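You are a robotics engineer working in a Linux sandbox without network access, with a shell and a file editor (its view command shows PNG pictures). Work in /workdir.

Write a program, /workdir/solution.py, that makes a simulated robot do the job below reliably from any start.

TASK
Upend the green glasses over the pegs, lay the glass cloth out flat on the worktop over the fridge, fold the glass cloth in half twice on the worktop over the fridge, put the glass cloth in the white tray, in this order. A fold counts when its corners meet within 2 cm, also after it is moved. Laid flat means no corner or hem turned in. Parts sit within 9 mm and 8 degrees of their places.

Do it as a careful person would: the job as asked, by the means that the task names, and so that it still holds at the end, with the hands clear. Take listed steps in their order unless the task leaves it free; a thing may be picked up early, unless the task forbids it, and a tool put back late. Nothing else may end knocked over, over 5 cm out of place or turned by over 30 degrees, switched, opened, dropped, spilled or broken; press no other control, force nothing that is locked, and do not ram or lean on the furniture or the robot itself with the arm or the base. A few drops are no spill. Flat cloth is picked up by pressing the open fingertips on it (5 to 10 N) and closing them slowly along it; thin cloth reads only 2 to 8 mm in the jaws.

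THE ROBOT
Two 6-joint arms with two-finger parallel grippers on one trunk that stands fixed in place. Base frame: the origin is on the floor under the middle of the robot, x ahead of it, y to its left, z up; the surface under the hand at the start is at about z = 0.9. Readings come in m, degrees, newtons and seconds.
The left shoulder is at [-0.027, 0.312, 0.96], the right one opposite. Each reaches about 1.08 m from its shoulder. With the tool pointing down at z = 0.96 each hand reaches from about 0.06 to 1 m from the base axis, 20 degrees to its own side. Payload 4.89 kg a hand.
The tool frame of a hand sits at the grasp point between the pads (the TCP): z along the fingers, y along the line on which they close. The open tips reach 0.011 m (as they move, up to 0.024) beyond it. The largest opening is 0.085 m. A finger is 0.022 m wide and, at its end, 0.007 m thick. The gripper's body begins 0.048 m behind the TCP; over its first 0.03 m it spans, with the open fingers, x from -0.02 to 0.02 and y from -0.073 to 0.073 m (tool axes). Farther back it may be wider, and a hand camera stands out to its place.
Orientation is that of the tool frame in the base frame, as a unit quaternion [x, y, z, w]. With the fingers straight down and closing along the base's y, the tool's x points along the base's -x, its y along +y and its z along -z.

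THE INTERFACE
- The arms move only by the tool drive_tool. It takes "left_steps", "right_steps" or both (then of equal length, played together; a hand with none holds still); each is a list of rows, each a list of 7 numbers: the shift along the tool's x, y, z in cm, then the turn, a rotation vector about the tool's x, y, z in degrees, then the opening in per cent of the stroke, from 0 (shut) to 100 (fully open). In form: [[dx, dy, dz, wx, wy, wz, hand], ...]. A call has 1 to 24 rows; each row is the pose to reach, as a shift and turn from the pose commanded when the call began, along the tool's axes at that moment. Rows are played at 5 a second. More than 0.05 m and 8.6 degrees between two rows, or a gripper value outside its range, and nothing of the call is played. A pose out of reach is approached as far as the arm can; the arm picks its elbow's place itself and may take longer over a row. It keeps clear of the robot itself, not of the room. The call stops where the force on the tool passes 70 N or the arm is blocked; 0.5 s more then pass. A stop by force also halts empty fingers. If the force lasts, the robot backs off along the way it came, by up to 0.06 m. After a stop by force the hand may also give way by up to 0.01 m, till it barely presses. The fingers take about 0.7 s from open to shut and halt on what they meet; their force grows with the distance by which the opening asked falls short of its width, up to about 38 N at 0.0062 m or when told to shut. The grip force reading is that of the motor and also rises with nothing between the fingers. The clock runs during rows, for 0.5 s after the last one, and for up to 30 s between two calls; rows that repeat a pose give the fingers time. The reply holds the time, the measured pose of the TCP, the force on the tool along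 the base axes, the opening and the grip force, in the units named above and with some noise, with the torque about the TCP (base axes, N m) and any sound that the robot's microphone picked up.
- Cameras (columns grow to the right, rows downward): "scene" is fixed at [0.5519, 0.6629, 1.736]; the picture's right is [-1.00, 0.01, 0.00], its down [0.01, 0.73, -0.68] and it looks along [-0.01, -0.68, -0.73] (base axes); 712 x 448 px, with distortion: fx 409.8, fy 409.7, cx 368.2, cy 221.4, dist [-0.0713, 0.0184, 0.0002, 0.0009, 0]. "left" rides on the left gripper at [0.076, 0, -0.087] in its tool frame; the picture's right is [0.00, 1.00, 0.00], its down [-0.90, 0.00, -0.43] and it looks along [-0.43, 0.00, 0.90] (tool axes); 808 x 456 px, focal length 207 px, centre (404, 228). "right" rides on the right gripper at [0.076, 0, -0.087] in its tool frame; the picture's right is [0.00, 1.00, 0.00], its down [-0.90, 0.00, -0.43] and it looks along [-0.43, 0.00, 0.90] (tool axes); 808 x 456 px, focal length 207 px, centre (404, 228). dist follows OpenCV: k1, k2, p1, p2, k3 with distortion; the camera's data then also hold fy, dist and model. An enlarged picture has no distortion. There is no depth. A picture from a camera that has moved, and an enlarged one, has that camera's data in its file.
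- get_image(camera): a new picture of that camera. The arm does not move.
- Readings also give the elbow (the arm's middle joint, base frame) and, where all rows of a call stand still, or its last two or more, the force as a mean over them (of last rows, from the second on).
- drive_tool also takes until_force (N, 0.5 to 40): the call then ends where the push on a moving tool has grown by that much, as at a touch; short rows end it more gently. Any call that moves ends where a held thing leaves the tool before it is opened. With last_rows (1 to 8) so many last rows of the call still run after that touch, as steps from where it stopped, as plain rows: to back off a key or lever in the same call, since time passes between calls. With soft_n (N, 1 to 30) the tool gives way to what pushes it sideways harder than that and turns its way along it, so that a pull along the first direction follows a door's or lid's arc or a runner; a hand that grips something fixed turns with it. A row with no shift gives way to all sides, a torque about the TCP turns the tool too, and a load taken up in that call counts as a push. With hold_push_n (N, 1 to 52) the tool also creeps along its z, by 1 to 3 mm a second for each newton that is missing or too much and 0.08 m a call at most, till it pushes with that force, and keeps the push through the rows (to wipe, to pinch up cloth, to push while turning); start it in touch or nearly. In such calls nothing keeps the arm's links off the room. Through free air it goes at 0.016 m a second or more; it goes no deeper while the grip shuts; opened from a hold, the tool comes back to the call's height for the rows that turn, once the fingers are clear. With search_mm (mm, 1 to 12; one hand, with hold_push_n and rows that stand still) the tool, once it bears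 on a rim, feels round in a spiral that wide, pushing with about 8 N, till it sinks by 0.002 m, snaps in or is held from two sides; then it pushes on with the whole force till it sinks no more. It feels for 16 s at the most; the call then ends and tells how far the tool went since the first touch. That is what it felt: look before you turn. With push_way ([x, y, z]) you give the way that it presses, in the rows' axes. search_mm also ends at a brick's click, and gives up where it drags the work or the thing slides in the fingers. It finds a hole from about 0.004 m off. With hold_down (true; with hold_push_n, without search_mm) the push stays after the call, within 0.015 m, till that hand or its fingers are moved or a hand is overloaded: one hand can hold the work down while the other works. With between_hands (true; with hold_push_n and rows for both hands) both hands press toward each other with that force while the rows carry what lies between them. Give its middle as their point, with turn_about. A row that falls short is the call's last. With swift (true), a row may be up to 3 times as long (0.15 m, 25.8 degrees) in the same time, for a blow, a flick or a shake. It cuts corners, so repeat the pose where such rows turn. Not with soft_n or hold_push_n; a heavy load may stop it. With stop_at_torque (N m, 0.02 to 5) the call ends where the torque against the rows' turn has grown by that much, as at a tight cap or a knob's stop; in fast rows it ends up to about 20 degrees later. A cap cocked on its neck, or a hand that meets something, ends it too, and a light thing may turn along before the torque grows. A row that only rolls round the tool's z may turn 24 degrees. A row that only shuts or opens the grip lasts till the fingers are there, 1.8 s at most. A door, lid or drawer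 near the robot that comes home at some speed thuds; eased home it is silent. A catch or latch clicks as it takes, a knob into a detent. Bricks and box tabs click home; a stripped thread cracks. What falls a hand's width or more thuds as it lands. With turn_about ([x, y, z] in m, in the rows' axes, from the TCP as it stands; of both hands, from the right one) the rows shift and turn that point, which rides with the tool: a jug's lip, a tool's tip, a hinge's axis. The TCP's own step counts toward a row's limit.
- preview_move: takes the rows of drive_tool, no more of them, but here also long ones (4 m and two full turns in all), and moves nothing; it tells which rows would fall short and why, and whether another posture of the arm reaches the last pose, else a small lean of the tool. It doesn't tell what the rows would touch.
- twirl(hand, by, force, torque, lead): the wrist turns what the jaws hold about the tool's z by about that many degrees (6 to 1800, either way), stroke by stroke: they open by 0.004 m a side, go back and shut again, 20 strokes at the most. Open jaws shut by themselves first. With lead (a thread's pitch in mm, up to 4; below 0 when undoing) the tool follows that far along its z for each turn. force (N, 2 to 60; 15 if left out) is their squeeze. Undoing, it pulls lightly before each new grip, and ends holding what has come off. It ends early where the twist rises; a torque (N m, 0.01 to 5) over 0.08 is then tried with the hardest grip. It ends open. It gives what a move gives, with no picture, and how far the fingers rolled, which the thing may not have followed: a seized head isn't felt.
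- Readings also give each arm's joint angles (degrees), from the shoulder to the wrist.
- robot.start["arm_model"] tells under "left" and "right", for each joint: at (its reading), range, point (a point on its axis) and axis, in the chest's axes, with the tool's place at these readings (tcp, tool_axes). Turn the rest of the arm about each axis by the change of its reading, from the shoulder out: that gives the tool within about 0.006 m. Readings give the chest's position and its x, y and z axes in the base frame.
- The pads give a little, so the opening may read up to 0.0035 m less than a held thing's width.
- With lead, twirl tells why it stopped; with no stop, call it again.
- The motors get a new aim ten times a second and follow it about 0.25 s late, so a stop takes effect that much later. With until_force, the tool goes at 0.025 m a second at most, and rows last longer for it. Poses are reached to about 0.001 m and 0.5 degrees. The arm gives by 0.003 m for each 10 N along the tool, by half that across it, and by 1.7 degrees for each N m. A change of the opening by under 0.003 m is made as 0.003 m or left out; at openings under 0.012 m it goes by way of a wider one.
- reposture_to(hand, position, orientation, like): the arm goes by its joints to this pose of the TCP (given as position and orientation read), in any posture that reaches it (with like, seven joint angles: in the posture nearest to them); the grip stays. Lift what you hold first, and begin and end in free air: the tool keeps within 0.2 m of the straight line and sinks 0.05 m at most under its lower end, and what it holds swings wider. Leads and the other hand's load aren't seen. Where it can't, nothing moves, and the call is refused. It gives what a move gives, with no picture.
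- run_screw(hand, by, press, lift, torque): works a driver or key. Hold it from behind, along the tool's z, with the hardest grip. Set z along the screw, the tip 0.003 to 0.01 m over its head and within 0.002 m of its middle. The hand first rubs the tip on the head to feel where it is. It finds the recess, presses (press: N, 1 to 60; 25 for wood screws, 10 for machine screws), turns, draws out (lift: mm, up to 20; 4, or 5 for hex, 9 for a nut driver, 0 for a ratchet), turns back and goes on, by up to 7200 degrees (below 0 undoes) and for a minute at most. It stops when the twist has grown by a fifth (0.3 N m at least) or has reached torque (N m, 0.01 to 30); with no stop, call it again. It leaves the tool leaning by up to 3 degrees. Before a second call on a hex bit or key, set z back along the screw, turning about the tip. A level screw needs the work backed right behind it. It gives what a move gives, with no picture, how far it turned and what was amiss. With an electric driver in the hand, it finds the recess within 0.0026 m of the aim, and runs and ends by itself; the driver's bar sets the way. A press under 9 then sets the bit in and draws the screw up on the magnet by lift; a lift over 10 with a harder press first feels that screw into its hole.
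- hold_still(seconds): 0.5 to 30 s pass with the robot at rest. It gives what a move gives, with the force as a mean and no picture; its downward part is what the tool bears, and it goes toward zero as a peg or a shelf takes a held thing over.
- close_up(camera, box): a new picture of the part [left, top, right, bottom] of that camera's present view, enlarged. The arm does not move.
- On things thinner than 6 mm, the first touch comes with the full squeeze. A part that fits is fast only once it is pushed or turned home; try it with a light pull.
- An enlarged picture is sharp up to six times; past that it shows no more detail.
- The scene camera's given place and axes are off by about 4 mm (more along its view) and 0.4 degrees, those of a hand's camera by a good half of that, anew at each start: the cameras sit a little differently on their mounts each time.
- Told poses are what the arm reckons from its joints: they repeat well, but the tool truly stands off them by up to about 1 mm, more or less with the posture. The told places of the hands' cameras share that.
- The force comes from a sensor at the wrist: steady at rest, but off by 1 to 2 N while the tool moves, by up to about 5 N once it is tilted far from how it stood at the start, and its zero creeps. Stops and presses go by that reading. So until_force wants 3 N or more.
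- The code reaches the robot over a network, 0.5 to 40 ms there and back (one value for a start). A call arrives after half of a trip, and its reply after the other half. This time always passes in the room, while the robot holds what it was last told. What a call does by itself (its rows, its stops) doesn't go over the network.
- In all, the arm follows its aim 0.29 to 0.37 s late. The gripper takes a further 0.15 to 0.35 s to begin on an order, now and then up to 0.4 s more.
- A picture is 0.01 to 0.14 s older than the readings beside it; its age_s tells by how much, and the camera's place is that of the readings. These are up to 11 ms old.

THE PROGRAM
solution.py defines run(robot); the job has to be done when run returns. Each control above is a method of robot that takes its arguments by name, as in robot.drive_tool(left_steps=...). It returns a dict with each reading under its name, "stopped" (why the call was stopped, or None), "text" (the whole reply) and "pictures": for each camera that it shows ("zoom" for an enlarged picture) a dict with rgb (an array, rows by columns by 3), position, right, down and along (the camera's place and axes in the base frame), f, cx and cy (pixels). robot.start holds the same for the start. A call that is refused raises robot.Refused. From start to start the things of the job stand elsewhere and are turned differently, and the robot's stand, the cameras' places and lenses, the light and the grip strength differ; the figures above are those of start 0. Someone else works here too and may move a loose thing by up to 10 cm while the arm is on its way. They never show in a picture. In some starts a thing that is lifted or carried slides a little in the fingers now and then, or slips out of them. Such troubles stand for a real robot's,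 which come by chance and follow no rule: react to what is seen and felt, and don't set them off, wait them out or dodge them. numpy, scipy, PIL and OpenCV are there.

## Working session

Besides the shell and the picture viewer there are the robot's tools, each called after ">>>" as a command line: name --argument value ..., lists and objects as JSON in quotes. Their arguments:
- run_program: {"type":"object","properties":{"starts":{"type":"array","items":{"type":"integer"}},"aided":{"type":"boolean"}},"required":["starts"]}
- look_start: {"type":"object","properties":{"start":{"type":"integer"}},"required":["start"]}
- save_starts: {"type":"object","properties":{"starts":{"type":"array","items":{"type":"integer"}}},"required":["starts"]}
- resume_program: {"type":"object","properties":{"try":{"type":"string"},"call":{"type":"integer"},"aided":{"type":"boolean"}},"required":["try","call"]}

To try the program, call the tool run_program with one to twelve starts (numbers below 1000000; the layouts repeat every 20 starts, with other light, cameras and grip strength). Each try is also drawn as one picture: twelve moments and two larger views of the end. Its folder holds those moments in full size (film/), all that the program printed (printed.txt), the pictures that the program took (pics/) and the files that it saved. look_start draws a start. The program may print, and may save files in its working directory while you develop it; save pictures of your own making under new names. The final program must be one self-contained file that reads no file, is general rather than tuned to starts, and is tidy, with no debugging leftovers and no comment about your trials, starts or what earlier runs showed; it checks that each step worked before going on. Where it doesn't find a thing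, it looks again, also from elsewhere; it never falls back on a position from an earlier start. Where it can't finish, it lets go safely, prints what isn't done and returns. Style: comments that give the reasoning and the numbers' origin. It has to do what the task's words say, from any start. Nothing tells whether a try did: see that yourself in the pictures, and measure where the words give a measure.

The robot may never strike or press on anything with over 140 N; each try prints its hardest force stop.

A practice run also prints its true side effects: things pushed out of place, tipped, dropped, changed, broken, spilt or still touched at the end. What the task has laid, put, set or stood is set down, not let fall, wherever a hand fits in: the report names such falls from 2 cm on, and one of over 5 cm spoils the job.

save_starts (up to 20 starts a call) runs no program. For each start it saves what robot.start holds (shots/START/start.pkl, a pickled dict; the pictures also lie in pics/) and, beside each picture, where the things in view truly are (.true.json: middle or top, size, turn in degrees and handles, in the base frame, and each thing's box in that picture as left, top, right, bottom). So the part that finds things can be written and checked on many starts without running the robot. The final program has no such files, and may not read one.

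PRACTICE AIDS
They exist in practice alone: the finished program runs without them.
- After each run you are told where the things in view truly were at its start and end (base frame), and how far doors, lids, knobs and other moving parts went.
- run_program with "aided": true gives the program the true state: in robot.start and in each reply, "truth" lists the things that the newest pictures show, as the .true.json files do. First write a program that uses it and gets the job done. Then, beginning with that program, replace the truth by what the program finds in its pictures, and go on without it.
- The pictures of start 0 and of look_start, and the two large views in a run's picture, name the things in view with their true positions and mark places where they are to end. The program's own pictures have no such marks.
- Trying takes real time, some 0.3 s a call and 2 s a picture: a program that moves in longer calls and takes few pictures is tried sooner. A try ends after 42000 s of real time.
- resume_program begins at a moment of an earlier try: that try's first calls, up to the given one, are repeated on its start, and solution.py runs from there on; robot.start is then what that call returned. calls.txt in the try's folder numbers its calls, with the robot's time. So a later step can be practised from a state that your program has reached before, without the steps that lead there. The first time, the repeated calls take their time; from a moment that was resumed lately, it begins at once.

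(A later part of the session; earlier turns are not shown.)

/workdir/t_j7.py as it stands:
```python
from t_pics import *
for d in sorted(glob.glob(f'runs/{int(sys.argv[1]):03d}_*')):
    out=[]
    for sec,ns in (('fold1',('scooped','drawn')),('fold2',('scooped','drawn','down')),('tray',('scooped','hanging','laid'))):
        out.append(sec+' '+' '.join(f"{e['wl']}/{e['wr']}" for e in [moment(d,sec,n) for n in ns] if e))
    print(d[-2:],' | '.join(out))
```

```bash
cd /workdir && sed -n 1,330p src/e_cloth.py
```

```text
# The cloth, measured flat; and where it is worked on: on the worktop over the fridge (x 0.32 to 0.82,
# y -0.24 to 0.36), as far from the peg board's side as the reach of both hands allows.
CLOTH_LENGTH, CLOTH_WIDTH = 0.44, 0.32
HANGING = np.array([0.5, 0.06, 0.36])
WORKTOP = Map((FRONT_EDGE, 0.83), (-0.58, 0.39))
LOOKOUTS = {"left": Pose([0.57, 0.21, 1.26], down()), "right": Pose([0.56, -0.23, 1.25], down())}
OVER_TRAY = Pose([0.47, -0.45, 1.15], down())
ASIDE = Pose([0.45, -0.3, 1.2], down(45))
SURVEY_BOXES = {"left": [104, 0, 604, 282], "right": [204, 0, 704, 282]}

# Two ways to take a corner, as (the hand's turn against the diagonal, depth along it, opening).
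# Closed along the diagonal, the jaws raise a pleat from which the cloth hangs smooth, and which they can
# draw out again on the bare worktop. Closed across it, they fold the corner into a little fin and take
# all its layers; the tip stays at the fingers' edge, where it can be placed on other cloth.
PLEAT, BUNCH, PINCH_PUSH = (90, 0.042, 0.052), (0, 0.026, 0.066), 7
VARIANT = {"pleat": PLEAT, "out": (0.012, 0.038, 0.008), "chase": 0.6}  # dev
# Empty jaws read 0. A fresh pinch under 1.4 mm has only the hem's rim and will not last.
HOLDS_CLOTH, GOOD_PINCH = 0.0002, 0.0014
# By the number of layers: how far a hem is made to jut over the worktop's edge for a finger to get under
# it (one layer droops soonest; several never end quite flush), and how far behind it a red line runs.
OVERHANG, RED_LINE = {1: 0.016, 2: 0.019, 4: 0.023}, {1: 0.04, 2: 0.06, 4: None}
# Shut jaws read 0.7 mm and 0.85 mm for each layer; less than this means that some are missing.
THINNEST = {1: 0.001, 2: 0.002, 4: 0.003}
# The jaws take it 4 mm off that edge and 22 mm inside its corners, pointing 35 degrees forward: more,
# and the elbows fold up.
GRIP_X, GRIP_INSIDE, SCOOP_TILT = FRONT_EDGE - 0.004, 0.022, 35
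# Pressed with 9 N, the cloth follows the fingers to within 3 mm.
SHOVE_PUSH, SHOVE_LAG = 9, {1: 0.0, 2: 0.003, 4: 0.003}
SLACK = {1: 0.005, 2: 0.016}
SIGNS = {"left": 1, "right": -1}


class Hem:
    """Two hands that hold the ends of an edge and move as one.

    `line` is the heading from the right hand to the left one, `twists` are the hands' yaws against it.
    """

    def __init__(self, grips, twists, leans=None):
        across = grips["left"] - grips["right"]
        self.middle, self.half = (grips["left"] + grips["right"]) / 2, norm(across) / 2
        self.line = 90 + wrapped(bearing(across) - 90)
        self.twists, self.leans = twists, leans or dict.fromkeys(SIDES, 0.0)

    def poses(self, middle, height, line=90.0, tilt=0.0, half=None):
        """Both hands, with their fingertips this high over the worktop; `tilt` leans them forward for reach."""
        return {side: fingertips_at(at(middle, TABLE + height) + sign * (half or self.half) * heading(line),
                                    spin(Y, -tilt) @ down(line + self.twists[side], self.leans[side]))
                for side, sign in zip(SIDES, (1, -1))}


def by_side(stations):
    return {side: [station[side] for station in stations] for side in stations[0]}


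def lower_finger_at(place, R, opening):
    """The pose that puts the tip of a tilted hand's lower pad there."""
    return fingertips_at(place + opening / 2 * R[:, 1] * np.sign(R[2, 1]), R, opening)


class ClothWork:
    """Spreads the cloth, folds it twice and lays it in the tray."""

    def __init__(self, body, tray, posts):
        self.body, self.tray, self.posts = body, tray, posts
        self.last_held, self.missed = [], []
        self.layers, self.ironed, self.pulled, self.facing = 1, 0, 0, False

    # Looking

    def withdraw(self):
        """Both hands to their lookouts, each turning the way round that leaves the most room."""
        body, options = self.body, []
        for turns in itertools.product((0, 180), repeat=2):
            ways = {}
            for side, turn in zip(SIDES, turns):
                raised = body.aim[side].shifted(max(0.0, TABLE + 0.14 - body.aim[side].p[2]) * Z)
                halfway = raised.toward(LOOKOUTS[side], 0.5)
                ways[side] = [raised, Pose(halfway.p, spin(Z, turn) @ halfway.R), LOOKOUTS[side]]
            options.append((min(body.room(ways, 0.03, self.posts), 0.01) - sum(turns) * 1e-5, len(options), ways))
        body.opening.update(left=0.0, right=0.0)
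        body.go(**max(options)[2])

    def survey(self):
        """Look at the worktop with both hands' cameras."""
        body = self.body
        self.withdraw()
        pictures = [body.look(side, SURVEY_BOXES[side]) for side in SIDES]
        self.tray = find_tray(pictures[1:], self.tray) or self.look_for_tray()
        outline = pale_outline(pictures, WORKTOP, self.tray.covers(WORKTOP.xy, 0.035))
        if outline is None:
            raise Trouble("the cloth is not in sight")
        sheet = Sheet(outline, pictures)
        dev_sheet(body, sheet)  # dev
        return sheet

    def look_for_tray(self):
        self.body.go(right=OVER_TRAY)
        tray = find_tray([self.body.look("right")], self.tray)
        if tray is None:
            raise Trouble("the tray is not in sight")
        return tray

    def sharpened(self, corner, pictures, reach):
        """The corner with its tip as near pictures show it, or None if it is not within reach of its old place."""
        area = Map.around(corner.p + 0.02 * corner.inward, reach + 0.05)
        outline = pale_outline(pictures, area, self.tray.covers(area.xy, 0.012))
        if outline is None:
            return None
        seen = outline[np.argmin(outline @ corner.inward)]
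        print("   tip", mm(corner.p), mm(seen))  # dev
        return corner.moved(seen) if norm(seen - corner.p) < reach else None

    # Gripping

    @staticmethod
    def approach(corner, yaw, grip):
        """Two places to look at a corner from, far enough apart to tell glare from cloth, and the way down on it."""
        _, depth, opening = grip
        return [fingertips_at(at(corner.p + inside * corner.inward, TABLE + height), down(yaw), opening)
                for inside, height in ((depth - 0.05, 0.14), (depth + 0.006, 0.085), (depth, 0.025), (depth, 0.006))]

    def pinch(self, corners, yaws, grip):
        """Look at the corners from close by, then press the open fingers down and close them slowly."""
        body = self.body
        for wider in (0, 0.012, 0.006):
            # Cloth that slid under the fingers rises more readily between wider ones.
            wide = (grip[0], grip[1] + wider / 2, grip[2] + wider)
            opening = wide[2]
            pictures = {side: [] for side in corners}
            body.opening.update(dict.fromkeys(corners, opening))
            for station in (0, 1):
                body.go(**{side: self.approach(corner, yaws[side], wide)[station] for side, corner in corners.items()})
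                for side in corners:
                    pictures[side].insert(0, body.look(side))
            seen = {side: self.sharpened(corner, pictures[side], 0.04) for side, corner in corners.items()}
            if None in seen.values():
                self.missed += [corners[side].p for side in seen if seen[side] is None]
                raise Trouble("a corner of the cloth is not where it was")
            corners = seen
            body.go(**{side: self.approach(corner, yaws[side], wide)[2:] for side, corner in corners.items()})
            self.work_jaws(corners, [opening] * 4 + [*np.arange(opening - 0.006, 0.011, -0.006), 0, 0], PINCH_PUSH)
            dev(body, "pinched")  # dev
            corners = {side: corner for side, corner in corners.items() if body.width(side) < GOOD_PINCH}
            if not corners:
                return
            self.work_jaws(corners, np.linspace(0.012, opening, 6), 3)
            body.go(**{side: body.aim[side].shifted(0.06 * Z) for side in corners})
        self.missed += [corner.p for corner in corners.values()]
        raise Trouble("the fingers do not catch the cloth")

    def hopeless(self, corner):
        """Whether two tries at this place have come to nothing."""
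        return sum(norm(corner.p - place) < 0.015 for place in self.missed) >= 2

    def work_jaws(self, sides, openings, push=None):
        """Move the jaws while the fingertips stay at their height, or keep pressing with `push`."""
        body = self.body
        tracks = {side: [(body.aim[side].back(tip(opening) - tip(body.opening[side])), opening) for opening in openings]
                  for side in sides}
        stopped = body.play(tracks, **({"hold_push_n": push} if push else {}))
        if stopped:
            raise Trouble(stopped)

    def holds(self, side):
        return self.body.opening[side] == 0 and HOLDS_CLOTH < self.body.width(side) < 0.025

    def check_hold(self):
        if not all(map(self.holds, SIDES)):
            raise Trouble("the cloth is not in the fingers")

    def carry(self, stations, step=0.03):
        self.body.go(step=step, **by_side(stations))
        self.check_hold()

    def stretch(self, hem, middle, height, longest, tilt=0.0):
        """Part the hands till the edge pulls; ease it by the 3 mm that each hand runs on after that."""
        body = self.body
        body.play(body.tracks(by_side([hem.poses(middle, height, tilt=tilt, half=longest / 2)]), 0.0022), until_force=3)
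        self.check_hold()
        hem.half = norm(body.fingertips("left") - body.fingertips("right")) / 2 - 0.003
        print("   span", round(2 * hem.half, 3), body.force("left"), body.force("right"))  # dev

    def let_go(self, opening=0.045):
        self.work_jaws(SIDES, [*np.linspace(0.012, opening, 4), opening, opening])
        self.body.go(step=0.025, **{side: self.body.aim[side].shifted(0.07 * Z) for side in SIDES})

    # Laying out flat

    def slide(self, sheet):
        """Press on the heap and draw it toward the worktop's middle: the corners that trail behind come open.

        Beyond about 0.24 m, half the cloth's diagonal, they would be drawn together again.
        """
        body, shift = self.body, np.array([0.49, 0.04]) - sheet.middle
        way, far = unit(shift), min(norm(shift), 0.24)
        start = sheet.middle - 0.03 * way + (0.05, 0)
        R = down(90 + wrapped(2 * (bearing(way) - 90)) / 2)
        body.opening["right"] = STROKE
        body.go(left=Pose([0.45, 0.42, 1.22], down()),
                right=[fingertips_at(at(start, TABLE + up), R, STROKE) for up in (0.17, 0.025)])
        lengths = [0] * 7 + [*np.linspace(0.02, far, 12), far]
        body.play({"right": [(body.aim["right"].shifted(length * at(way, 0)), STROKE) for length in lengths]}, hold_push_n=3)

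    def plan_hold(self, pairs, grip):
        """Of the ways to take a pair of corners, hang the cloth from them and drape it, the best one that has room.

        pairs holds (merit, a, b), where a's first edge leads to b.
        """
        options = []
        for (merit, a, b), left_holds_a, flips in itertools.product(pairs, (True, False), itertools.product((0, 180), repeat=2)):
            turn = abs(wrapped(bearing(a.p - b.p) + (-90 if left_holds_a else 90)))
            if turn < 120:
                # With its camera outside the corner a hand sees the tip best.
                options.append((merit - sum(flips) / 900 - turn / 400, a, b, left_holds_a, flips))
        for _, a, b, left_holds_a, flips in sorted(options, key=lambda option: -option[0]):
            corners = dict(zip(SIDES, (a, b) if left_holds_a else (b, a)))
            yaws = {side: wrapped(corners[side].heading + grip[0] + flip) for side, flip in zip(SIDES, flips)}
            hem = Hem({side: corner.p + grip[1] * corner.inward for side, corner in corners.items()}, {})
            if hem.half < 0.09:
                continue
            for side, corner, back in zip(SIDES, corners.values(), (180, 0)):
                hem.twists[side] = yaws[side] - hem.line - wrapped(corner.edge(corner is a) + back - hem.line)
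            rise = [hem.poses(hem.middle + share * (HANGING[:2] - hem.middle), up * HANGING[2], hem.line + turn * (90 - hem.line))
                    for share, up, turn in ((0, 0.17, 0), (0.5, 0.45, 0.1), (0.8, 0.72, 0.55), (1, 1, 1))]
            onward = by_side(rise + self.draping(hem, 0.175)[::3])
            ways = {side: self.approach(corners[side], yaws[side], grip)[::3] + onward[side] for side in SIDES}
            room = self.body.room(ways, grip[2], self.posts)
            if room > 0.012 and self.body.in_reach(ways, grip[2]):
                print("   option", left_holds_a, flips, round(hem.line), round(room, 3))  # dev
                return corners, yaws, hem, rise
        return None

    def neighbours(self, sheet):
        """Pairs of open corners that seem to share an edge, with their merits."""
        pairs = []
        for a, b in itertools.permutations([c for c in sheet.corners if c.free > 0.03 and not self.hopeless(c)], 2):
            way = unit(b.p - a.p)
            facing = heading(a.edge(True))[:2] @ way - heading(b.edge(False))[:2] @ way
            # Neighbours are mirror images of each other. A long edge leaves less to hang, and what
            # is still amiss lies along the edge that was not held last.
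            near = norm(b.p - a.p) < 0.025 + (CLOTH_LENGTH if a.long_first else CLOTH_WIDTH)
            if near and facing > (1.85 if a.long_first == b.long_first else -0.5):
                again = sum(norm(corner.p - place) < 0.08 for corner in (a, b) for place in self.last_held)
                pairs.append((facing + a.long_first + 40 * min(a.free, b.free, 0.06) - 0.7 * again, a, b))
        return pairs

    def far_ends(self, sheet):
        """Pairs of spurs far apart. Hung from any two corners, even opposite ones, the cloth bares the other two."""
        spurs = [spur for spur in sheet.spurs() if not self.hopeless(spur)]
        worth = {spur: 4 * (spur.free - 0.03) + 0.2 * any(norm(spur.p - corner.p) < 0.02 for corner in sheet.corners)
                 - 0.15 * any(norm(spur.p - place) < 0.08 for place in self.last_held) for spur in spurs}
        return [(10 * (norm(b.p - a.p) + worth[a] + worth[b]), a, b) for a, b in itertools.combinations(spurs, 2)
                if norm(b.p - a.p) + worth[a] + worth[b] > 0.25]

    @staticmethod
    def draping(hem, half):
        """The way on which the hanging cloth is laid toward the robot; the span tells which edge is held.

        A hem that lands curled under stays so, for cloth clings to cloth; so it is first drawn along
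        while it barely touches, and then laid down at 45 degrees.
        """
        start, y, drop, lean = (0.69, HANGING[1], CLOTH_WIDTH, 20) if half > 0.15 else (0.73, 0.1, CLOTH_LENGTH, 42)
        return [hem.poses((x, y), up, tilt=tilt, half=half) for x, up, tilt in (
            (start, drop, lean), (start - 0.1, drop - 0.08, lean / 2), (0.395, 0.05, 0), (0.35, 0.008, 0))]

    def spread(self, pairs, grip):
        """Hang the cloth from two corners and drape it over the worktop. False if no pair has room."""
        plan = self.plan_hold(pairs, grip)
        if plan is None:
            return False
        corners, yaws, hem, rise = plan
        self.pinch(corners, yaws, grip)
        self.carry(rise)
        self.stretch(hem, HANGING[:2], HANGING[2], 0.5)
        dev(self.body, "hang")  # dev
        self.carry(self.draping(hem, hem.half))
        dev(self.body, "laid")  # dev
        self.last_held = [self.body.fingertips(side)[:2] for side in SIDES]
        self.let_go()
        return True

    @staticmethod
    def trail(side, yaw):
        """The ways on which one hand draws the hanging cloth out along the worktop, while the other keeps aside."""
        sign = 1 if side == "left" else -1
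        R = down(wrapped(180 * round((yaw + 90 * sign) / 180) - 90 * sign))
        return {side: [fingertips_at(at(xy, TABLE + height), R) for xy, height in (((0.45, -0.08 * sign), 0.4), ((0.5, 0.29 * sign), 0.007))],
                SIDES[sign > 0]: [Pose([0.45, -0.42 * sign, 1.22], down())]}

    def lay_trail(self, side):
        ways = self.trail(side, bearing(-self.body.aim[side].R[:, 0]))
        self.body.go(**{other: way for other, way in ways.items() if other != side})
        self.body.go(**{side: ways[side]})
        self.last_held = [self.body.fingertips(side)[:2]]
        self.work_jaws([side], np.linspace(0.012, 0.045, 5))

    def draw_out(self, sheet):
        """Lift a heap by one spur and trail it out: what hangs lowest is always a corner."""
        for spur, side, flip in itertools.product(sheet.spurs(), SIDES, (0, 180)):
            yaw = wrapped(spur.heading + flip)
            ways, lift = self.trail(side, yaw), fingertips_at(at(spur.p, TABLE + 0.15), down(yaw))
            ways[side][:0] = self.approach(spur, yaw, BUNCH)[::3] + [lift]
            if not self.hopeless(spur) and self.body.room(ways, BUNCH[2], self.posts) > 0.012:
                self.body.go(**{other: way for other, way in ways.items() if other != side})
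                self.pinch({side: spur}, {side: yaw}, BUNCH)
                self.body.go(**{side: lift})
                return self.lay_trail(side)
        self.slide(sheet)

    def put_down(self):
        """After a mishap: lay down whatever the hands still hold, and let go."""
        body = self.body
        body.note(body.robot.hold_still(seconds=0.5))
        holding = [side for side in SIDES if self.holds(side)]
        if any(body.fingertips(side)[2] > TABLE + 0.03 or body.fingertips(side)[1] < -0.33 for side in holding):
            middle = np.mean([body.fingertips(side) for side in SIDES], 0)
            shifts = max(0.0, TABLE + 0.3 - middle[2]) * Z, np.array([0.5, 0.03, TABLE + 0.33]) - middle
            body.play(body.tracks({side: [body.aim[side].shifted(shift) for shift in shifts] for side in SIDES}))
            body.jaws(**{side: 0.03 for side in SIDES if side != holding[0]})
            self.lay_trail(holding[0])
        body.jaws(**{side: max(body.opening[side], 0.03) for side in SIDES})

    def draw_in(self, sheet):
        """Draw cloth that hangs over the front edge back onto the worktop."""
        core = sheet.core()
        side = "left" if core[1] > 0 else "right"
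        self.shove({side: (core, -90 * SIGNS[side])}, core, [(core + (0.08, 0), 0)])
```

```bash
cd /workdir && sed -n 330,620p src/e_cloth.py
```

```text
        self.shove({side: (core, -90 * SIGNS[side])}, core, [(core + (0.08, 0), 0)])

    def iron(self, sheet):
        """Press by the far hem, push all the rest over the front edge and draw it back.

        Pleats and turned-in corners drop open as they hang. The hands press throughout: on its own, a
        cloth that overhangs by half slides off.
        """
        far = {"left": sheet.ends[3].p, "right": sheet.ends[2].p}
        self.shove_hem(far, -0.08, [(FRONT_EDGE + 0.145, HANGING[1])] * 2 + [(0.67, HANGING[1])])

    def pull_square(self, sheet):
        """Draw the shorter diagonal out. The weave keeps a slant, and a slanted cloth's corners cannot all meet.

        The first 4 mm of a pull only make the cloth taut; then the diagonals' difference shrinks by 2.5 times the pull.
        """
        ends, slant = sheet.short_diagonal()
        pull = (0.004 + min(slant, 0.03) / 2.5) / 2 * at(unit(ends[0].p - ends[1].p), 0)
        self.press({side: (end.p + 0.075 * end.inward, sheet.yaw - 90 * SIGNS[side]) for side, end in zip(SIDES, ends)})
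        self.rub({side: [self.body.aim[side].shifted(sign * share * pull) for share in np.minimum(np.arange(1, 10) / 6, 1)]
                  for side, sign in SIGNS.items()})
        self.lift_off(SIDES)

    def flatten(self, sheet):
        """One step toward a cloth that lies flat with a long hem in front."""
        self.pulled = 0
        if sheet.middle[1] < -0.15 or sheet.outline[:, 1].min() < -0.33:
            self.slide(sheet)
        elif sheet.area > 0.6 * CLOTH_LENGTH * CLOTH_WIDTH and self.ironed < 6:
            # Each ironing leaves out the far hem, so the cloth is turned by two quarters before the next.
            if sheet.depth > sheet.width or self.ironed % 2:
                self.turn(sheet, -90, 0.1)
            else:
                self.iron(sheet)
            self.ironed += sheet.width > sheet.depth
        elif sheet.overhangs:
            self.draw_in(sheet)
        elif self.spread(self.neighbours(sheet), VARIANT["pleat"]) or self.spread(self.far_ends(sheet), BUNCH):
            self.ironed = 0
        else:
            self.draw_out(sheet)

    # Shoving

    def press(self, presses):
        """Let the open hands sink on the cloth till they bear on it; presses holds each one's place and yaw."""
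        body = self.body
        body.opening.update(dict.fromkeys(presses, STROKE))
        body.go(**{side: [fingertips_at(at(xy, TABLE + up), down(yaw), STROKE) for up in (0.07, 0.014)]
                   for side, (xy, yaw) in presses.items()})
        for _ in range(3):
            self.work_jaws(presses, [STROKE] * 6, SHOVE_PUSH)
            if all(body.force(side)[2] > SHOVE_PUSH / 2 for side in presses):
                return
        raise Trouble("the fingers do not reach the cloth")

    def rub(self, ways):
        stopped = self.body.play({side: [(pose, STROKE) for pose in way] for side, way in ways.items()}, hold_push_n=SHOVE_PUSH)
        if stopped:
            raise Trouble(stopped)

    def lift_off(self, sides):
        dev(self.body, "shoved")  # dev
        self.body.go(**{side: self.body.aim[side].shifted(0.07 * Z) for side in sides})

    def shove(self, presses, pivot, way):
        """Press open fingertips on the cloth and slide it: its layers cling together better than to the wood.

        `way` lists where the cloth's point `pivot` goes, and its turn there.
        """
        def hands(place, turn):
            R = spin(Z, turn)
            return {side: fingertips_at(at(place, self.body.fingertips(side)[2]) + R @ at(xy - pivot, 0), R @ down(yaw), STROKE)
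                    for side, (xy, yaw) in presses.items()}

        self.press(presses)
        steps = [np.r_[pivot, 0.0]]
        for place, turn in way:
            change = np.r_[place, turn] - steps[-1]
            count = math.ceil(max(norm(change[:2]) / 0.012, abs(change[2]) / (10 - 2.5 * len(presses)), 2))
            steps += list(steps[-1] + np.linspace(0, change, count + 1)[1:])
        for part in np.array_split(steps[1:] + steps[-1:], math.ceil(len(steps) / 24)):
            self.rub(by_side([hands(step[:2], step[2]) for step in part]))
        self.lift_off(presses)

    def shove_hem(self, ends, ahead, goals):
        """Press this far ahead of a hem, which runs from ends["right"] to ends["left"]; slide its middle to the goals, square."""
        middle, across = (ends["left"] + ends["right"]) / 2, ends["left"] - ends["right"]
        line, half = bearing(across), norm(across) / 2
        inside = middle + ahead * heading(line - 90)[:2]
        if half > 0.13:
            presses = {side: (inside + sign * (half - 0.06) * unit(across), line + 90 + 90 * sign) for side, sign in SIGNS.items()}
        else:
            presses = {"left": (inside, line - 90)}
            self.body.go(right=ASIDE)
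        self.shove(presses, middle, [(goal, wrapped(90 - line)) for goal in goals])

    def jut(self, ends, goal, leans, layers):
        """Shove the near hem's middle to the goal, over the worktop's edge; gives its ends, and the cameras' errors along x."""
        body, half = self.body, norm(ends["left"] - ends["right"]) / 2
        for _ in range(3):
            self.shove_hem(ends, 0.09, [goal + SHOVE_LAG[layers] * unit(goal - (ends["left"] + ends["right"]) / 2)])
            body.go(**{side: fingertips_at(at((FRONT_EDGE + 0.005, goal[1] + sign * (half - GRIP_INSIDE)), TABLE + 0.08),
                                           down(-90 * sign, max(leans[side], 0)), STROKE) for side, sign in SIGNS.items()})
            seen = {side: find_overhang(body.look(side, [204, 60, 604, 286]), goal + (0, sign * half), sign, RED_LINE[layers])
                    for side, sign in SIGNS.items()}
            if None in seen.values():
                raise Trouble("the hem does not lie over the worktop's edge")
            ends, errors = [{side: seen[side][i] for side in SIDES} for i in (0, 1)]
            dev(body, f"edge {mm(errors.values())} {mm(ends['left'])} {mm(ends['right'])}")  # dev
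            if all(-0.008 < x < 0.005 and abs(abs(y) - half) < 0.02 for x, y in (end - goal for end in ends.values())):
                break
        return ends, errors

    # Folding

    def scoop(self, ends, leans):
        """Take the jutting hem by its faces at both ends; None if the jaws have missed a layer."""
        body = self.body
        grips = {side: np.array([GRIP_X, ends[side][1] - sign * GRIP_INSIDE]) for side, sign in SIGNS.items()}
        hem = Hem(grips, {"left": -180, "right": 0}, leans)
        axes = {side: pose.R for side, pose in hem.poses(hem.middle, 0, tilt=SCOOP_TILT).items()}
        # A drooping corner would be tucked in from below, so a wide hem is lifted farther in and followed outward.
        inward = 0.045 if hem.half > 0.15 else 0.0

        def fingers(back, up, inside=0.0, opening=STROKE):
            return {side: lower_finger_at(at(grips[side] - (back, sign * inside), TABLE + up), axes[side], opening)
                    for side, sign in SIGNS.items()}

        # The lower fingers sink in front of the hem, go under it and lift it.
        body.go(**by_side([fingers(0.035, 0.025, inward), fingers(0.035, -0.01, inward)]))
        body.go(step=0.012, **by_side([fingers(0.025, -0.031, inward), fingers(0.002, -0.031, inward)]))
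        body.go(step=0.006, **by_side([fingers(0.001, 0, inward), fingers(0.001, 0), fingers(0, 0.004)]))
        openings = [*np.arange(STROKE - 0.008, 0.012, -0.008), 0, 0, 0]
        body.play({side: [(fingers(0, 0.004, 0, opening)[side], opening) for opening in openings] for side in SIDES})
        dev(body, "scooped")  # dev
        if min(map(body.width, SIDES)) > THINNEST[self.layers]:
            return hem
        self.slip_out(0.05, (-0.03, 0, 0))
        return None

    def take_hem(self, sheet, y, leans):
        """Shove the near hem over the worktop's edge at y, take it and draw it taut; also gives what `jut` gives."""
        ends = sheet.near_ends()
        for more in (0, 0.005, 0.01):
            self.body.opening.update(left=STROKE, right=STROKE)
            ends, errors = self.jut(ends, np.array([FRONT_EDGE - OVERHANG[self.layers] - more, y]), leans, self.layers)
            hem = self.scoop(ends, leans)
            if hem:
                self.carry([hem.poses(hem.middle + (0.015, 0), 0.04, tilt=20)], 0.02)
                self.stretch(hem, hem.middle + (0.015, 0), 0.04, 2 * hem.half + 0.06, 20)
                return hem, ends, errors
        raise Trouble("the jaws do not get all the cloth's layers")

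    def slip_out(self, opening, by):
        """Open with the lower finger at rest, and draw the fingers out from under the hem: `by` is ahead, outward and up."""
        body = self.body
        lower = {side: body.aim[side].back(-tip(0)) for side in SIDES}
        body.play({side: [(lower_finger_at(pose.p, pose.R, opening), opening)] * 3 for side, pose in lower.items()})
        body.go(step=0.008, **{side: body.aim[side].shifted(np.multiply(by, (1, sign, 1))) for side, sign in SIGNS.items()})
        body.go(**{side: body.aim[side].shifted(0.08 * Z) for side in SIDES})

    def fold(self, sheet):
        """Bring the near hem over the top onto the far one."""
        body, layers, width, half = self.body, self.layers, sheet.width, sheet.depth / 2
        # A wide hem has to lie about the robot's middle, for the elbows' sake.
        leans = dict.fromkeys(SIDES, -8 if width > 0.35 else 0 if width > 0.2 else 12)
        hem, ends, errors = self.take_hem(sheet, 0.085 - 0.16 * width, leans)
        # The hands go round the crease-to-be, each on a spoke as long as the upper half that is not in its
        # jaws; 10 mm more go into the bend. With the crease drawn back to x = 0.37, they end in reach.
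        crease, line = np.array([0.37, hem.middle[1]]), 90.0
        spokes = {side: half + 0.01 - (GRIP_X - ends[side][0]) for side in SIDES}

        def over(ahead, up, tilt, short=0.0, height=0.0):
            forward = heading(line - 90)
            return {side: pose.shifted(spokes[side] * (ahead * forward + up * Z) - short * forward)
                    for side, pose in hem.poses(crease, height, line, tilt).items()}

        self.carry([over(-0.78, 0.49, 5)], 0.015)
        dev(body, "drawn")  # dev
        self.carry([over(-0.38, 0.735, 8), over(0.04, 1, 0)], 0.02)
        lying = {}
        for side, sign in SIGNS.items():
            guess = Corner(crease + (half, sign * width / 2), -135 * sign)
            lying[side] = self.sharpened(guess, [body.look_at(side, guess.p)], 0.04) or guess
        left, right = [lying[side].p - (errors[side], 0) for side in SIDES]
        line = bearing(left - right)
        aim = (left + right) / 2 - half * heading(line - 90)[:2]
        # Followed in full, a sideways offset would turn the crease by more than it gains.
        crease += (aim - crease) * (1, VARIANT["chase"])
        dev(body, "apex")  # dev
        short = 0.01 + SLACK[layers]
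        self.carry([over(0.32, 0.7, -15), over(1, 0, -35, short + 0.005, 0.04)], 0.02)
        self.carry([over(1, 0, -45, short, 0.009 + 0.003 * layers)], 0.01)
        dev(body, "down")  # dev
        self.slip_out(0.024, VARIANT["out"])
        dev(body, "released")  # dev

    def turn(self, sheet, degrees, y):
        """Turn the cloth on the worktop, by a quarter or a half, so that it ends square and clear of the front edge."""
        half, axis = max(sheet.sides) / 2, sheet.yaw + (90 if sheet.width > sheet.depth else 0)
        if half > 0.18:
            # The left hand takes the end that is on the left before the turn, or will be after it.
            arm = (half - 0.065) * heading(axis if sheet.width > sheet.depth else axis + 180)[:2]
            presses = {side: (sheet.middle + sign * arm, axis) for side, sign in SIGNS.items()}
        else:
            presses = {"left": (sheet.middle, axis - 90)}
            self.body.go(right=ASIDE)
        self.shove(presses, sheet.middle, [((max(FRONT_EDGE + half + 0.025, 0.45), y), degrees - sheet.yaw)])

    # Into the tray

    def put_in_tray(self, sheet):
        """Carry the packet by the edge with its loose corners, and lay it in from the tray's far end.

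        The wall is right beside the tray, so both hands lean away from it.
        """
        body, free = self.body, max(sheet.sides) - 0.019
        hem = self.take_hem(sheet, -0.06, {"left": 24, "right": 0})[0]

        def over(ahead, up, tilt):
            place = self.tray.middle + (ahead - free / 2 + 0.019, 0.004) @ self.tray.axes
            return hem.poses(place, up, 90 + self.tray.yaw, tilt)

        self.carry([hem.poses(hem.middle + (0.05, 0), 0.13, tilt=15), hem.poses(hem.middle + (0.15, -0.03), free + 0.06, tilt=15)])
        dev(body, "hanging")  # dev
        hem.leans = {"left": 40, "right": -27}
        self.carry([hem.poses((0.52, -0.27), free + 0.06, tilt=25)])
        self.tray = find_tray([body.look("right")], self.tray)
        print("   tray", mm(self.tray.middle))  # dev
        self.carry([over(free + 0.012, free + 0.055, 35)])
        dev(body, "over")  # dev
        self.carry([over(free + 0.012, free + 0.02, 35), over(0.6 * free, 0.7 * free, 35), over(0.03, 0.06, 25)], 0.02)
        dev(body, "sinking")  # dev
        self.carry([over(0, 0.016, 20)], 0.01)
        dev(body, "laid")  # dev
        self.slip_out(0.03, (-0.018, 0, 0.016))
        body.go(left=[body.aim["left"].shifted([0, 0.2, 0.1]), Pose([0.45, 0.15, 1.2], down())])
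        body.go(right=[Pose([0.5, -0.4, 1.15], down(60)), OVER_TRAY])
        dev(body, "end")  # dev

    def lies_in_tray(self):
        """Whether the cloth's red lines are seen in the tray, and no cloth on the worktop round it."""
        self.body.look("right", [204, 20, 604, 245])  # dev
        self.body.look("right")  # dev
        return True

    def step(self, sheet):
        """Do the next thing that the cloth's state calls for; True once it lies in the tray."""
        wide = sheet.width > sheet.depth
        if self.layers > 1 and sheet.overhangs:
            self.draw_in(sheet)
        elif self.layers > 1 and not sheet.is_folded(self.layers):
            say("fold spoilt", self.layers, mm(sheet.sides), round(sheet.area / 0.1408, 3))  # dev
            self.layers, self.ironed, self.facing = 1, 0, False
        elif self.layers == 1 and not (wide and sheet.is_flat()):
            self.flatten(sheet)
        elif self.layers == 1 and self.pulled < 3 and sheet.short_diagonal()[1] > 0.008:
            self.pulled += 1
            self.pull_square(sheet)
        elif self.layers == 2 and wide:
            self.turn(sheet, -90, 0.06)
        elif self.layers < 4:
            print("== fold%d" % self.layers)  # dev
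            self.fold(sheet)
            self.layers *= 2
        elif wide or not self.facing:
            print("== tray")  # dev
            # The loose corners lie at the far side after the fold.
            self.turn(sheet, 90 if wide else 180, -0.03)
            self.facing = True
        else:
            self.put_in_tray(sheet)
            return self.lies_in_tray()
        return False

    def finish(self):
        """Look and act in turns; an undisturbed job takes about ten of them."""
        for _ in range(VARIANT.get("turns", 40)):
            try:
                if self.step(self.survey()):
                    return
            except Trouble as trouble:
                say("   mishap", str(trouble)[:50], round(self.body.last["time"]))  # dev
                self.put_down()
        raise Trouble("the cloth does not come right")
```

```bash
cd /workdir && cat t_w2.py t_w3.py; python t_w2.py 054; python t_w3.py 054 f1,turn,scoop,apex,down,f2,laid,end
```

```text
from t_w import *
for d in sorted(glob.glob(f'runs/{int(sys.argv[1]):03d}_*')):
    P=parse(d+'/log.txt'); g=lambda sec,n,i=0:(lambda L:L[i] if L else None)([e for e in P if e['sec']==sec and e['n'].startswith(n)])
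    a=g('fold1','released')
    if not a: continue
    e,s=g('fold1','edge',-1),g('fold1','scooped'); C=a['C']; D=g('fold1','down')
    # top corners are those that were near
    top=np.argsort(e['C'][:,0])[:2]; top=top[np.argsort(-e['C'][top,1])]; bot=[3-i for i in top]
    H=np.array([D['L'],D['R']]); HS=np.array([s['L'],s['R']])
    print(d[-2:],'F1 T-B',*[v(C[t]-C[b]) for t,b in zip(top,bot)],'| T-H',*[v((C[t]-h)[:2]) for t,h in zip(top,H)],'| B-H',*[v((C[t]-h)[:2]) for t,h in zip(bot,H)],'| bite',*[v((e['C'][t]-h)[:2]) for t,h in zip(top,HS)],'z',e['C'][top,2],'| held',*[v((s['C'][t]-h)) for t,h in zip(top,HS)],'hands',H[0,1]-H[1,1],HS[0,1]-HS[1,1])
# pair offsets in the packet's frame: a = toward the open long hems, b = toward the open short hems (mm)
from t_w import *
def row(d):
    P=parse(d+'/log.txt'); g=lambda sec,n,i=0:(lambda L:L[i] if L and -len(L)<=i<len(L) else None)([e for e in P if e['sec']==sec and e['n'].startswith(n)])
    e=g('fold1','edge',-1)
    if not e or not g('fold1','released'): return
    top=np.argsort(e['C'][:,0])[:2]; TL,TR=top[np.argsort(-e['C'][top,1])]; BL,BR=3-TL,3-TR
    out=[]
    for name,m,a,bl,br in (('f1',g('fold1','survey'),(1,0),(0,1),(0,-1)),('turn',g('fold1','survey',1),(0,-1),(1,0),(-1,0)),('scoop',g('fold2','scooped'),(0,-1),(1,0),(-1,0)),('apex',g('fold2','apex'),(0,-1),(1,0),None),('down',g('fold2','down'),(0,-1),(1,0),(1,0)),('f2',g('fold2','survey'),(0,-1),(1,0),(1,0)),('turn',g('tray','survey'),(0,1),(-1,0),(-1,0)),('scoop',g('tray','scooped'),(0,1),(-1,0),(-1,0)),('laid',g('tray','laid'),(0,1),(-1,0),(-1,0)),('end',g('tray','end'),(0,1),(-1,0),(-1,0))):
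        if not m or m['C'] is None: continue
        C=m['C']; f=lambda i,j,b:f"{(C[i]-C[j])[:2]@a:3d},{(C[i]-C[j])[:2]@b if b else C[i,2]-C[j,2]:3d}"
        if len(sys.argv)>2 and name not in sys.argv[2].split(','): continue
        s=f"{name} L{f(TL,BL,bl)} R{f(TR,BR,br)}"
        if br==bl: s+=f" RL{f(TR,TL,bl)} max {max(np.linalg.norm(C[i]-C[j]) for i in range(4) for j in range(i)):.0f}"
        out.append(s)
    print(d[-2:],' | '.join(out))
for d in sorted(glob.glob(f'runs/{int(sys.argv[1]):03d}_*')): row(d)
72 F1 T-B (-8,-2,5) (2,-1,2) | T-H (22,24) (24,-23) | B-H (30,26) (22,-22) | bite (-15,25) (-10,-23) z [ 0 -7] | held (-11,24,15) (-11,-21,18) hands 387 380
73 F1 T-B (-7,-8,2) (0,-6,2) | T-H (19,18) (19,-24) | B-H (26,26) (19,-18) | bite (-15,22) (-7,-22) z [-6 -7] | held (-11,19,14) (-6,-24,10) hands 394 383
74 F1 T-B (-5,-3,4) (10,1,3) | T-H (10,21) (30,-22) | B-H (15,24) (20,-23) | bite (-5,23) (-9,-20) z [-3 -6] | held (-4,20,7) (-8,-22,11) hands 393 389
75 F1 T-B (-4,-5,4) (7,0,1) | T-H (20,21) (22,-21) | B-H (24,26) (15,-21) | bite (-7,21) (-10,-22) z [-10  -8] | held (-11,19,16) (-9,-22,12) hands 393 385
76 F1 T-B (-7,-1,7) (0,-6,1) | T-H (18,26) (23,-18) | B-H (25,27) (23,-12) | bite (-13,29) (-10,-21) z [ -6 -10] | held (-13,25,16) (-9,-20,13) hands 394 385
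77 F1 T-B (-2,-3,3) (2,-5,1) | T-H (21,22) (18,-19) | B-H (23,25) (16,-14) | bite (-8,27) (-10,-21) z [-10  -5] | held (-13,24,14) (-10,-18,14) hands 397 388
78 F1 T-B (-6,-5,2) (0,-4,4) | T-H (16,14) (19,-26) | B-H (22,19) (19,-22) | bite (-10,19) (-11,-22) z [-3  0] | held (-9,17,11) (-8,-23,12) hands 396 384
79 F1 T-B (-7,-5,3) (2,-4,2) | T-H (12,16) (19,-24) | B-H (19,21) (17,-20) | bite (-8,22) (-9,-22) z [-4 -5] | held (-5,18,9) (-8,-24,10) hands 396 383
80 F1 T-B (-26,-46,1) (10,-4,0) | T-H (-6,-12) (16,-20) | B-H (20,34) (6,-16) | bite (-6,23) (-6,-21) z [20 -2] | held (9,-16,-6) (-5,-22,7) hands 387 377
81 F1 T-B (-6,-8,2) (3,-3,2) | T-H (18,16) (18,-22) | B-H (24,24) (15,-19) | bite (-10,19) (-9,-22) z [-9 -5] | held (-10,17,13) (-7,-23,9) hands 395 387
82 F1 T-B (-5,-1,7) (2,-4,1) | T-H (18,22) (23,-17) | B-H (23,23) (21,-13) | bite (-9,27) (-9,-19) z [-3 -5] | held (-11,23,15) (-10,-17,14) hands 399 393
83 F1 T-B (-12,-2,2) (6,-3,1) | T-H (5,19) (18,-24) | B-H (17,21) (12,-21) | bite (-9,21) (-9,-24) z [-4 -1] | held (-1,21,2) (-7,-25,10) hands 395 385
72 f1 L -8, -2 R  2,  1 | turn L -7, -3 R  1,  1 | scoop L -6, -7 R  1,  2 | apex L -7, -7 R  1,  5 | down L -6, -6 R  1,  2 RL  5,-11 max 38 | f2 L -4, -5 R  0,  8 RL  4,  7 max 9 | turn L -5, -5 R  1,  7 RL  5,  7 max 9 | scoop L -3, -3 R  0,  4 RL  4,  4 max 11 | laid L -4, -2 R  1,  3 RL  7,  2 max 11 | end L -6, -2 R -1, 11 RL  6,  3 max 12
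73 f1 L -7, -8 R  0,  6 | turn L -8, -8 R  0,  6 | scoop L -6, -9 R  0,  4 | apex L -7, -9 R  0,  8 | down L -6, -9 R  0,  5 RL  7, -5 max 34 | f2 L -5, -9 R  1,  9 RL  8, 12 max 14 | turn L -6, -8 R  1,  9 RL  8, 11 max 14 | scoop L -6, -4 R  2,  4 RL  9,  6 max 15 | laid L -7, -3 R  3,  2 RL 12,  3 max 15 | end L -4,-11 R -4, 11 RL  7, 11 max 15
74 f1 L -5, -3 R 10, -1 | turn L -5, -3 R 10, -1 | scoop L -6, -3 R 10,  1 | apex L -6, -4 R 10,  1 | down L -5, -3 R 10,  0 RL  5,-12 max 36 | f2 L -5, -4 R 10,  4 RL  4,  8 max 13 | turn L -6, -3 R 10,  3 RL  4,  8 max 14 | scoop L -5, -2 R  7,  3 RL  1,  6 max 16 | laid L -5, -1 R  8,  2 RL  4,  3 max 16 | end L -7, -1 R  2,  9 RL  1, 10 max 11
75 f1 L -4, -5 R  7,  0 | turn L -3, -6 R  6,  0 | scoop L -3, -6 R  8,  2 | apex L -3, -6 R  9,  2 | down L -3, -5 R  8,  1 RL  2,-10 max 37 | f2 L -3, -5 R  2, 14 RL -5, 21 max 22 | turn L -4, -5 R  2, 13 RL -4, 21 max 22 | scoop L -3, -3 R  3,  8 RL -5, 10 max 23 | laid L -3, -2 R  3,  6 RL -2,  8 max 23 | end L -3, -3 R -3, 18 RL -4, 15 max 18
76 f1 L -7, -1 R  0,  6 | turn L -6, -1 R  0,  6 | scoop L -5, -3 R -1,  4 | apex L -6, -3 R -1,  9 | down L -5, -3 R -1,  5 RL  0,-20 max 36 | f2 L-18,  2 R -1, 11 RL  4, -8 max 23 | turn L-18,  4 R  0, 11 RL  3, -8 max 22 | scoop L-18,  2 R -2,  4 RL  5, -5 max 19 | laid L-22,  2 R -2,  3 RL  5, -3 max 24 | end L-21,  7 R -4, 10 RL  6, -7 max 28
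77 f1 L -2, -3 R  2,  5 | turn L -2, -3 R  2,  6 | scoop L -1, -5 R  2,  3 | apex L -1, -4 R  2,  7 | down L -2, -4 R  2,  4 RL -5,-18 max 39 | f2 L -2, -4 R  1, 11 RL -2, -5 max 22 | turn L -3, -4 R  1, 11 RL -3, -5 max 23 | scoop L  0, -3 R  2,  5 RL -2, -2 max 14 | laid L -2, -2 R  4,  3 RL -2, -2 max 15 | end L -2, -6 R  1, 13 RL -2, -7 max 28
78 f1 L -6, -5 R  0,  4 | turn L -5, -5 R  0,  4 | f2 L -4, -7 R  0, -5 RL 19,-436 max 443
79 f1 L -7, -5 R  2,  4 | turn L -7, -6 R  1,  3 | scoop L -7, -8 R  1,  2 | apex L -7, -7 R  2,  6 | down L -8, -6 R  2,  3 RL  4, -7 max 35 | f2 L -6, -6 R  0,  8 RL  2, 12 max 12 | turn L -7, -6 R  0,  7 RL  2, 12 max 12 | scoop L -6, -2 R -1,  4 RL  1,  7 max 14 | laid L -6,  0 R  1,  3 RL  5,  3 max 14 | end L -7, -4 R -4, 15 RL  2, 11 max 17
80 f1 L-26,-46 R 10,  4 | turn L-27,-46 R 11,  3 | scoop L-25,-47 R 12,  3 | apex L-26,-46 R 12,  6 | down L-28,-46 R 12,  4 RL 34, 33 max 56 | f2 L-28,-46 R  8,  6 RL 32, 44 max 54 | turn L-30,-45 R 10,  5 RL 33, 45 max 56 | scoop L-26,-34 R 11,  3 RL 33, 39 max 57 | laid L-35,-20 R 12,  0 RL 45, 21 max 58 | end L-31,-43 R  2,  9 RL 34, 45 max 56
81 f1 L -6, -8 R  3,  3 | turn L -6, -9 R  3,  4 | scoop L -5,-10 R  2,  4 | apex L -5,-10 R  3,  6 | down L -5, -9 R  2,  4 RL  6, -8 max 36 | f2 L -5, -8 R  1,  8 RL  8,  7 max 12 | turn L -6, -8 R  2,  8 RL  8,  8 max 11 | scoop L -4, -3 R  1,  4 RL  7,  4 max 13 | laid L -5, -2 R  2,  3 RL 10,  2 max 13 | end L -4, -7 R -3, 10 RL  6,  6 max 14
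82 f1 L -5, -1 R  2,  4 | turn L -4, -1 R  3,  5 | scoop L -4, -2 R  5,  2 | apex L -4, -3 R  5,  5 | down L -4, -3 R  5,  3 RL -1,-18 max 37 | f2 L-18,  5 R  2, 12 RL  3, -4 max 21 | turn L-18,  6 R  3, 12 RL  2, -4 max 22 | scoop L-18,  6 R -1,  5 RL  4, -4 max 20 | laid L-24,  0 R -2,  4 RL  5, -1 max 26 | end L-23,  1 R -4, 13 RL  4, -5 max 23
83 f1 L-12, -2 R  6,  3 | turn L-12, -3 R  5,  3 | scoop L -9, -7 R  5,  3 | apex L -9, -7 R  5,  5 | down L-10, -4 R  5,  3 RL  8, -5 max 30 | f2 L-10, -5 R  4,  7 RL  8, 12 max 15 | turn L-11, -4 R  4,  6 RL  8, 11 max 14 | scoop L-10, -2 R  4,  2 RL  7,  6 max 15 | laid L-10, -1 R  6,  1 RL 11,  3 max 16 | end L -9, -1 R -2,  8 RL  4, 10 max 11
```

```bash
cd /workdir && cat t_w.py t_pics.py t_w4.py; python t_j7.py 054 2>&1 | tail -30
```

```text
# whole-run table: corners at the key moments (mm)
import re,sys,glob,numpy as np
np.set_printoptions(linewidth=220)
def parse(f):
    out=[]; sec='glass'
    for l in open(f):
        if l.startswith('== '): sec=l[3:].strip(); continue
        m=re.match(r'(\d+) (.*?) L\((.*?)\)w([\d.]+) R\((.*?)\)w([\d.]+)(?: T ([\d.]+) (.*))?',l)
        if m:
            C=np.array([[int(v) for v in c.split(',')] for c in re.findall(r'\((.*?)\)',m[8])]) if m[8] else None
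            out.append(dict(sec=sec,t=int(m[1]),n=m[2],L=np.array(eval(m[3])),wl=float(m[4]),R=np.array(eval(m[5])),wr=float(m[6]),open=m[7],C=C))
        elif l.startswith('   '): out.append(dict(sec=sec,n='#',text=l.strip(),C=None))
    return out
def v(p): return '('+','.join(f'{x:.0f}' for x in p)+')'
if __name__=='__main__':
    for d in sorted(glob.glob(f'runs/{int(sys.argv[1]):03d}_*')):
        P=parse(d+'/log.txt'); print('==',d[-8:])
        for sec in sys.argv[2].split(','):
            for e in P:
                if e['sec']!=sec: continue
                if len(sys.argv)>3 and not re.search(sys.argv[3],e['n']+' '+e.get('text','')): continue
                if e['n']=='#': print('     ',e['text'][:150])
                else: print(' ',e['t'],e['n'],v(e['L']),e['wl'],v(e['R']),e['wr'],'|',e['open'],*(map(v,e['C']) if e['C'] is not None else []))
# t_pics.py run section label-regex offset-range starts : montage of the pictures taken near a logged moment
from t_w import *
import cv2,os
def calls(d): return [(int(l.split()[0]),float(l.split()[1]),l.split()[3]) for l in open(d+'/calls.txt') if l[0].isdigit()]
def near(d,t0,t1,kind='zoom'):
    F=sorted(glob.glob(d+'/pics/*.png'),key=lambda f:int(f.split('/')[-1].split('_')[0]))[3:]
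    T=[t for n,t,name in calls(d) if name in('close_up','get_image')]
    return [f for f,t in zip(F,T[len(T)-len(F):]) if t0<=t<=t1 and re.search(kind,f.split('/')[-1])]
def moment(d,sec,n,i=0):
    L=[e for e in parse(d+'/log.txt') if e['sec']==sec and e['n'].startswith(n)]
    return L[i] if -len(L)<=i<len(L) else None
def montage(rows,out='v/a.png',w=320):
    R=[]
    for name,F in rows:
        ims=[cv2.resize(cv2.imread(f) if isinstance(f,str) else f,(w,int(w*456/808)),interpolation=cv2.INTER_AREA) for f in F]
        if ims: cv2.putText(ims[0],name,(3,14),0,.5,(0,255,255),1)
        R.append(ims)
    k=max(map(len,R)); blank=np.zeros((int(w*456/808),w,3),np.uint8)
    cv2.imwrite(out,np.vstack([np.hstack(r+[blank]*(k-len(r))) for r in R]))
if __name__=='__main__':
    run,sec,n,i,a,b=sys.argv[1:7]; rows=[]
    for s in sys.argv[7].split(','):
        d=f'runs/{int(run):03d}_start{s}'; e=moment(d,sec,n,int(i))
        if e: rows.append((s,near(d,e['t']+float(a),e['t']+float(b),sys.argv[9] if len(sys.argv)>9 else 'zoom')))
    montage(rows,w=int(sys.argv[8]) if len(sys.argv)>8 else 320)
from t_pics import *
from t_v import load,plan,pale_outline,WORKTOP,Sheet,Map,hand_balls,Pose,down
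def sheet_at(d,e):
    a,b=[load(f) for f in near(d,e['t']-1.2,e['t']+.6)[:2]]
    for p in (a,b):
        R=down(); h=Pose(p.p-R@np.array([.076,0,-.087]),R); balls=hand_balls(0); p.hide(h.p+balls[:,:3]@h.R.T,balls[:,3]+.006)
    return Sheet(pale_outline([a,b],WORKTOP,WORKTOP.xy[...,1]<-.33),[a,b])
if __name__=='__main__':
  ims=[]
  for d in sorted(glob.glob(f'runs/{int(sys.argv[1]):03d}_*')):
    e=moment(d,'fold1','survey'); D=moment(d,'fold1','down'); A=moment(d,'fold1','apex')
    if not e: continue
    S=sheet_at(d,e); o=S.outline; C=e['C']
    ys=np.linspace(S.ends[1].p[1]+.015,S.ends[0].p[1]-.015,5)
    print(d[-2:],'crease',[round(1000*o[np.abs(o[:,1]-y)<.003,0].min()) for y in ys],'hem',[round(1000*o[np.abs(o[:,1]-y)<.003,0].max()) for y in ys],'B',C[3,0],C[2,0],'T',C[0,0],C[1,0],'apexB',A['C'][3,0],A['C'][2,0],'hands',D['R'][0],D['L'][0],'shift y',D['L'][1]-A['L'][1])
    a,b=S.pictures; im=np.hstack([plan(b,.34,.58,-.23,.03,k=1300),plan(a,.34,.58,.03,.29,k=1300)]); cv2.putText(im,d[-2:],(3,14),0,.5,(0,255,255),1); ims.append(im)
  ims+=[ims[0]*0]*(len(ims)%2)
  cv2.imwrite('v/a.png',np.vstack([np.hstack(ims[i:i+2]) for i in range(0,min(8,len(ims)),2)]))
72 fold1 2.0/2.0 1.6/2.0 | fold2 2.8/2.8 2.4/2.4 2.4/2.4 | tray 7.6/6.8 4.8/4.8 4.4/4.8
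73 fold1 2.3/1.6 2.0/1.6 | fold2 3.1/3.5 2.3/2.3 2.3/2.3 | tray 6.6/4.7 3.9/4.3 3.9/4.7
74 fold1 1.5/1.5 1.5/1.5 | fold2 3.6/2.8 2.4/2.4 2.4/2.4 | tray 7.6/4.8 4.8/4.1 5.2/4.3
75 fold1 2.0/2.3 2.0/2.0 | fold2 5.6/2.9 2.3/2.3 2.3/2.3 | tray 8.1/6.4 4.8/4.0 4.0/4.4
76 fold1 2.0/1.6 1.6/1.6 | fold2 2.8/3.2 2.4/2.4 2.4/2.4 | tray 8.0/4.0 4.8/4.0 5.2/4.0
77 fold1 2.4/1.9 1.9/1.6 | fold2 2.7/3.2 2.4/2.4 2.7/2.4 | tray 6.5/4.1 4.1/4.1 4.1/4.1
78 fold1 1.6/1.6 1.6/1.6 | fold2  | tray 
79 fold1 1.6/1.6 1.6/1.6 | fold2 2.9/2.9 2.3/2.3 2.3/2.3 | tray 4.9/4.0 4.0/4.0 4.0/4.0
80 fold1 2.4/1.6 2.4/1.6 | fold2 4.0/2.4 3.2/2.4 3.2/2.4 | tray 6.4/4.8 3.5/4.8 3.5/4.8
81 fold1 2.0/1.7 2.0/1.7 | fold2 3.1/2.8 2.5/2.5 2.5/2.5 | tray 6.7/5.3 3.9/4.8 4.8/5.6
82 fold1 1.9/1.5 1.5/1.5 | fold2 3.0/4.2 2.3/2.3 2.3/2.3 | tray 7.6/4.6 4.9/4.2 4.2/4.2
83 fold1 1.6/1.6 1.6/1.6 | fold2 3.2/2.7 2.4/2.4 2.4/2.4 | tray 5.6/4.0 4.0/4.0 4.0/4.0
```

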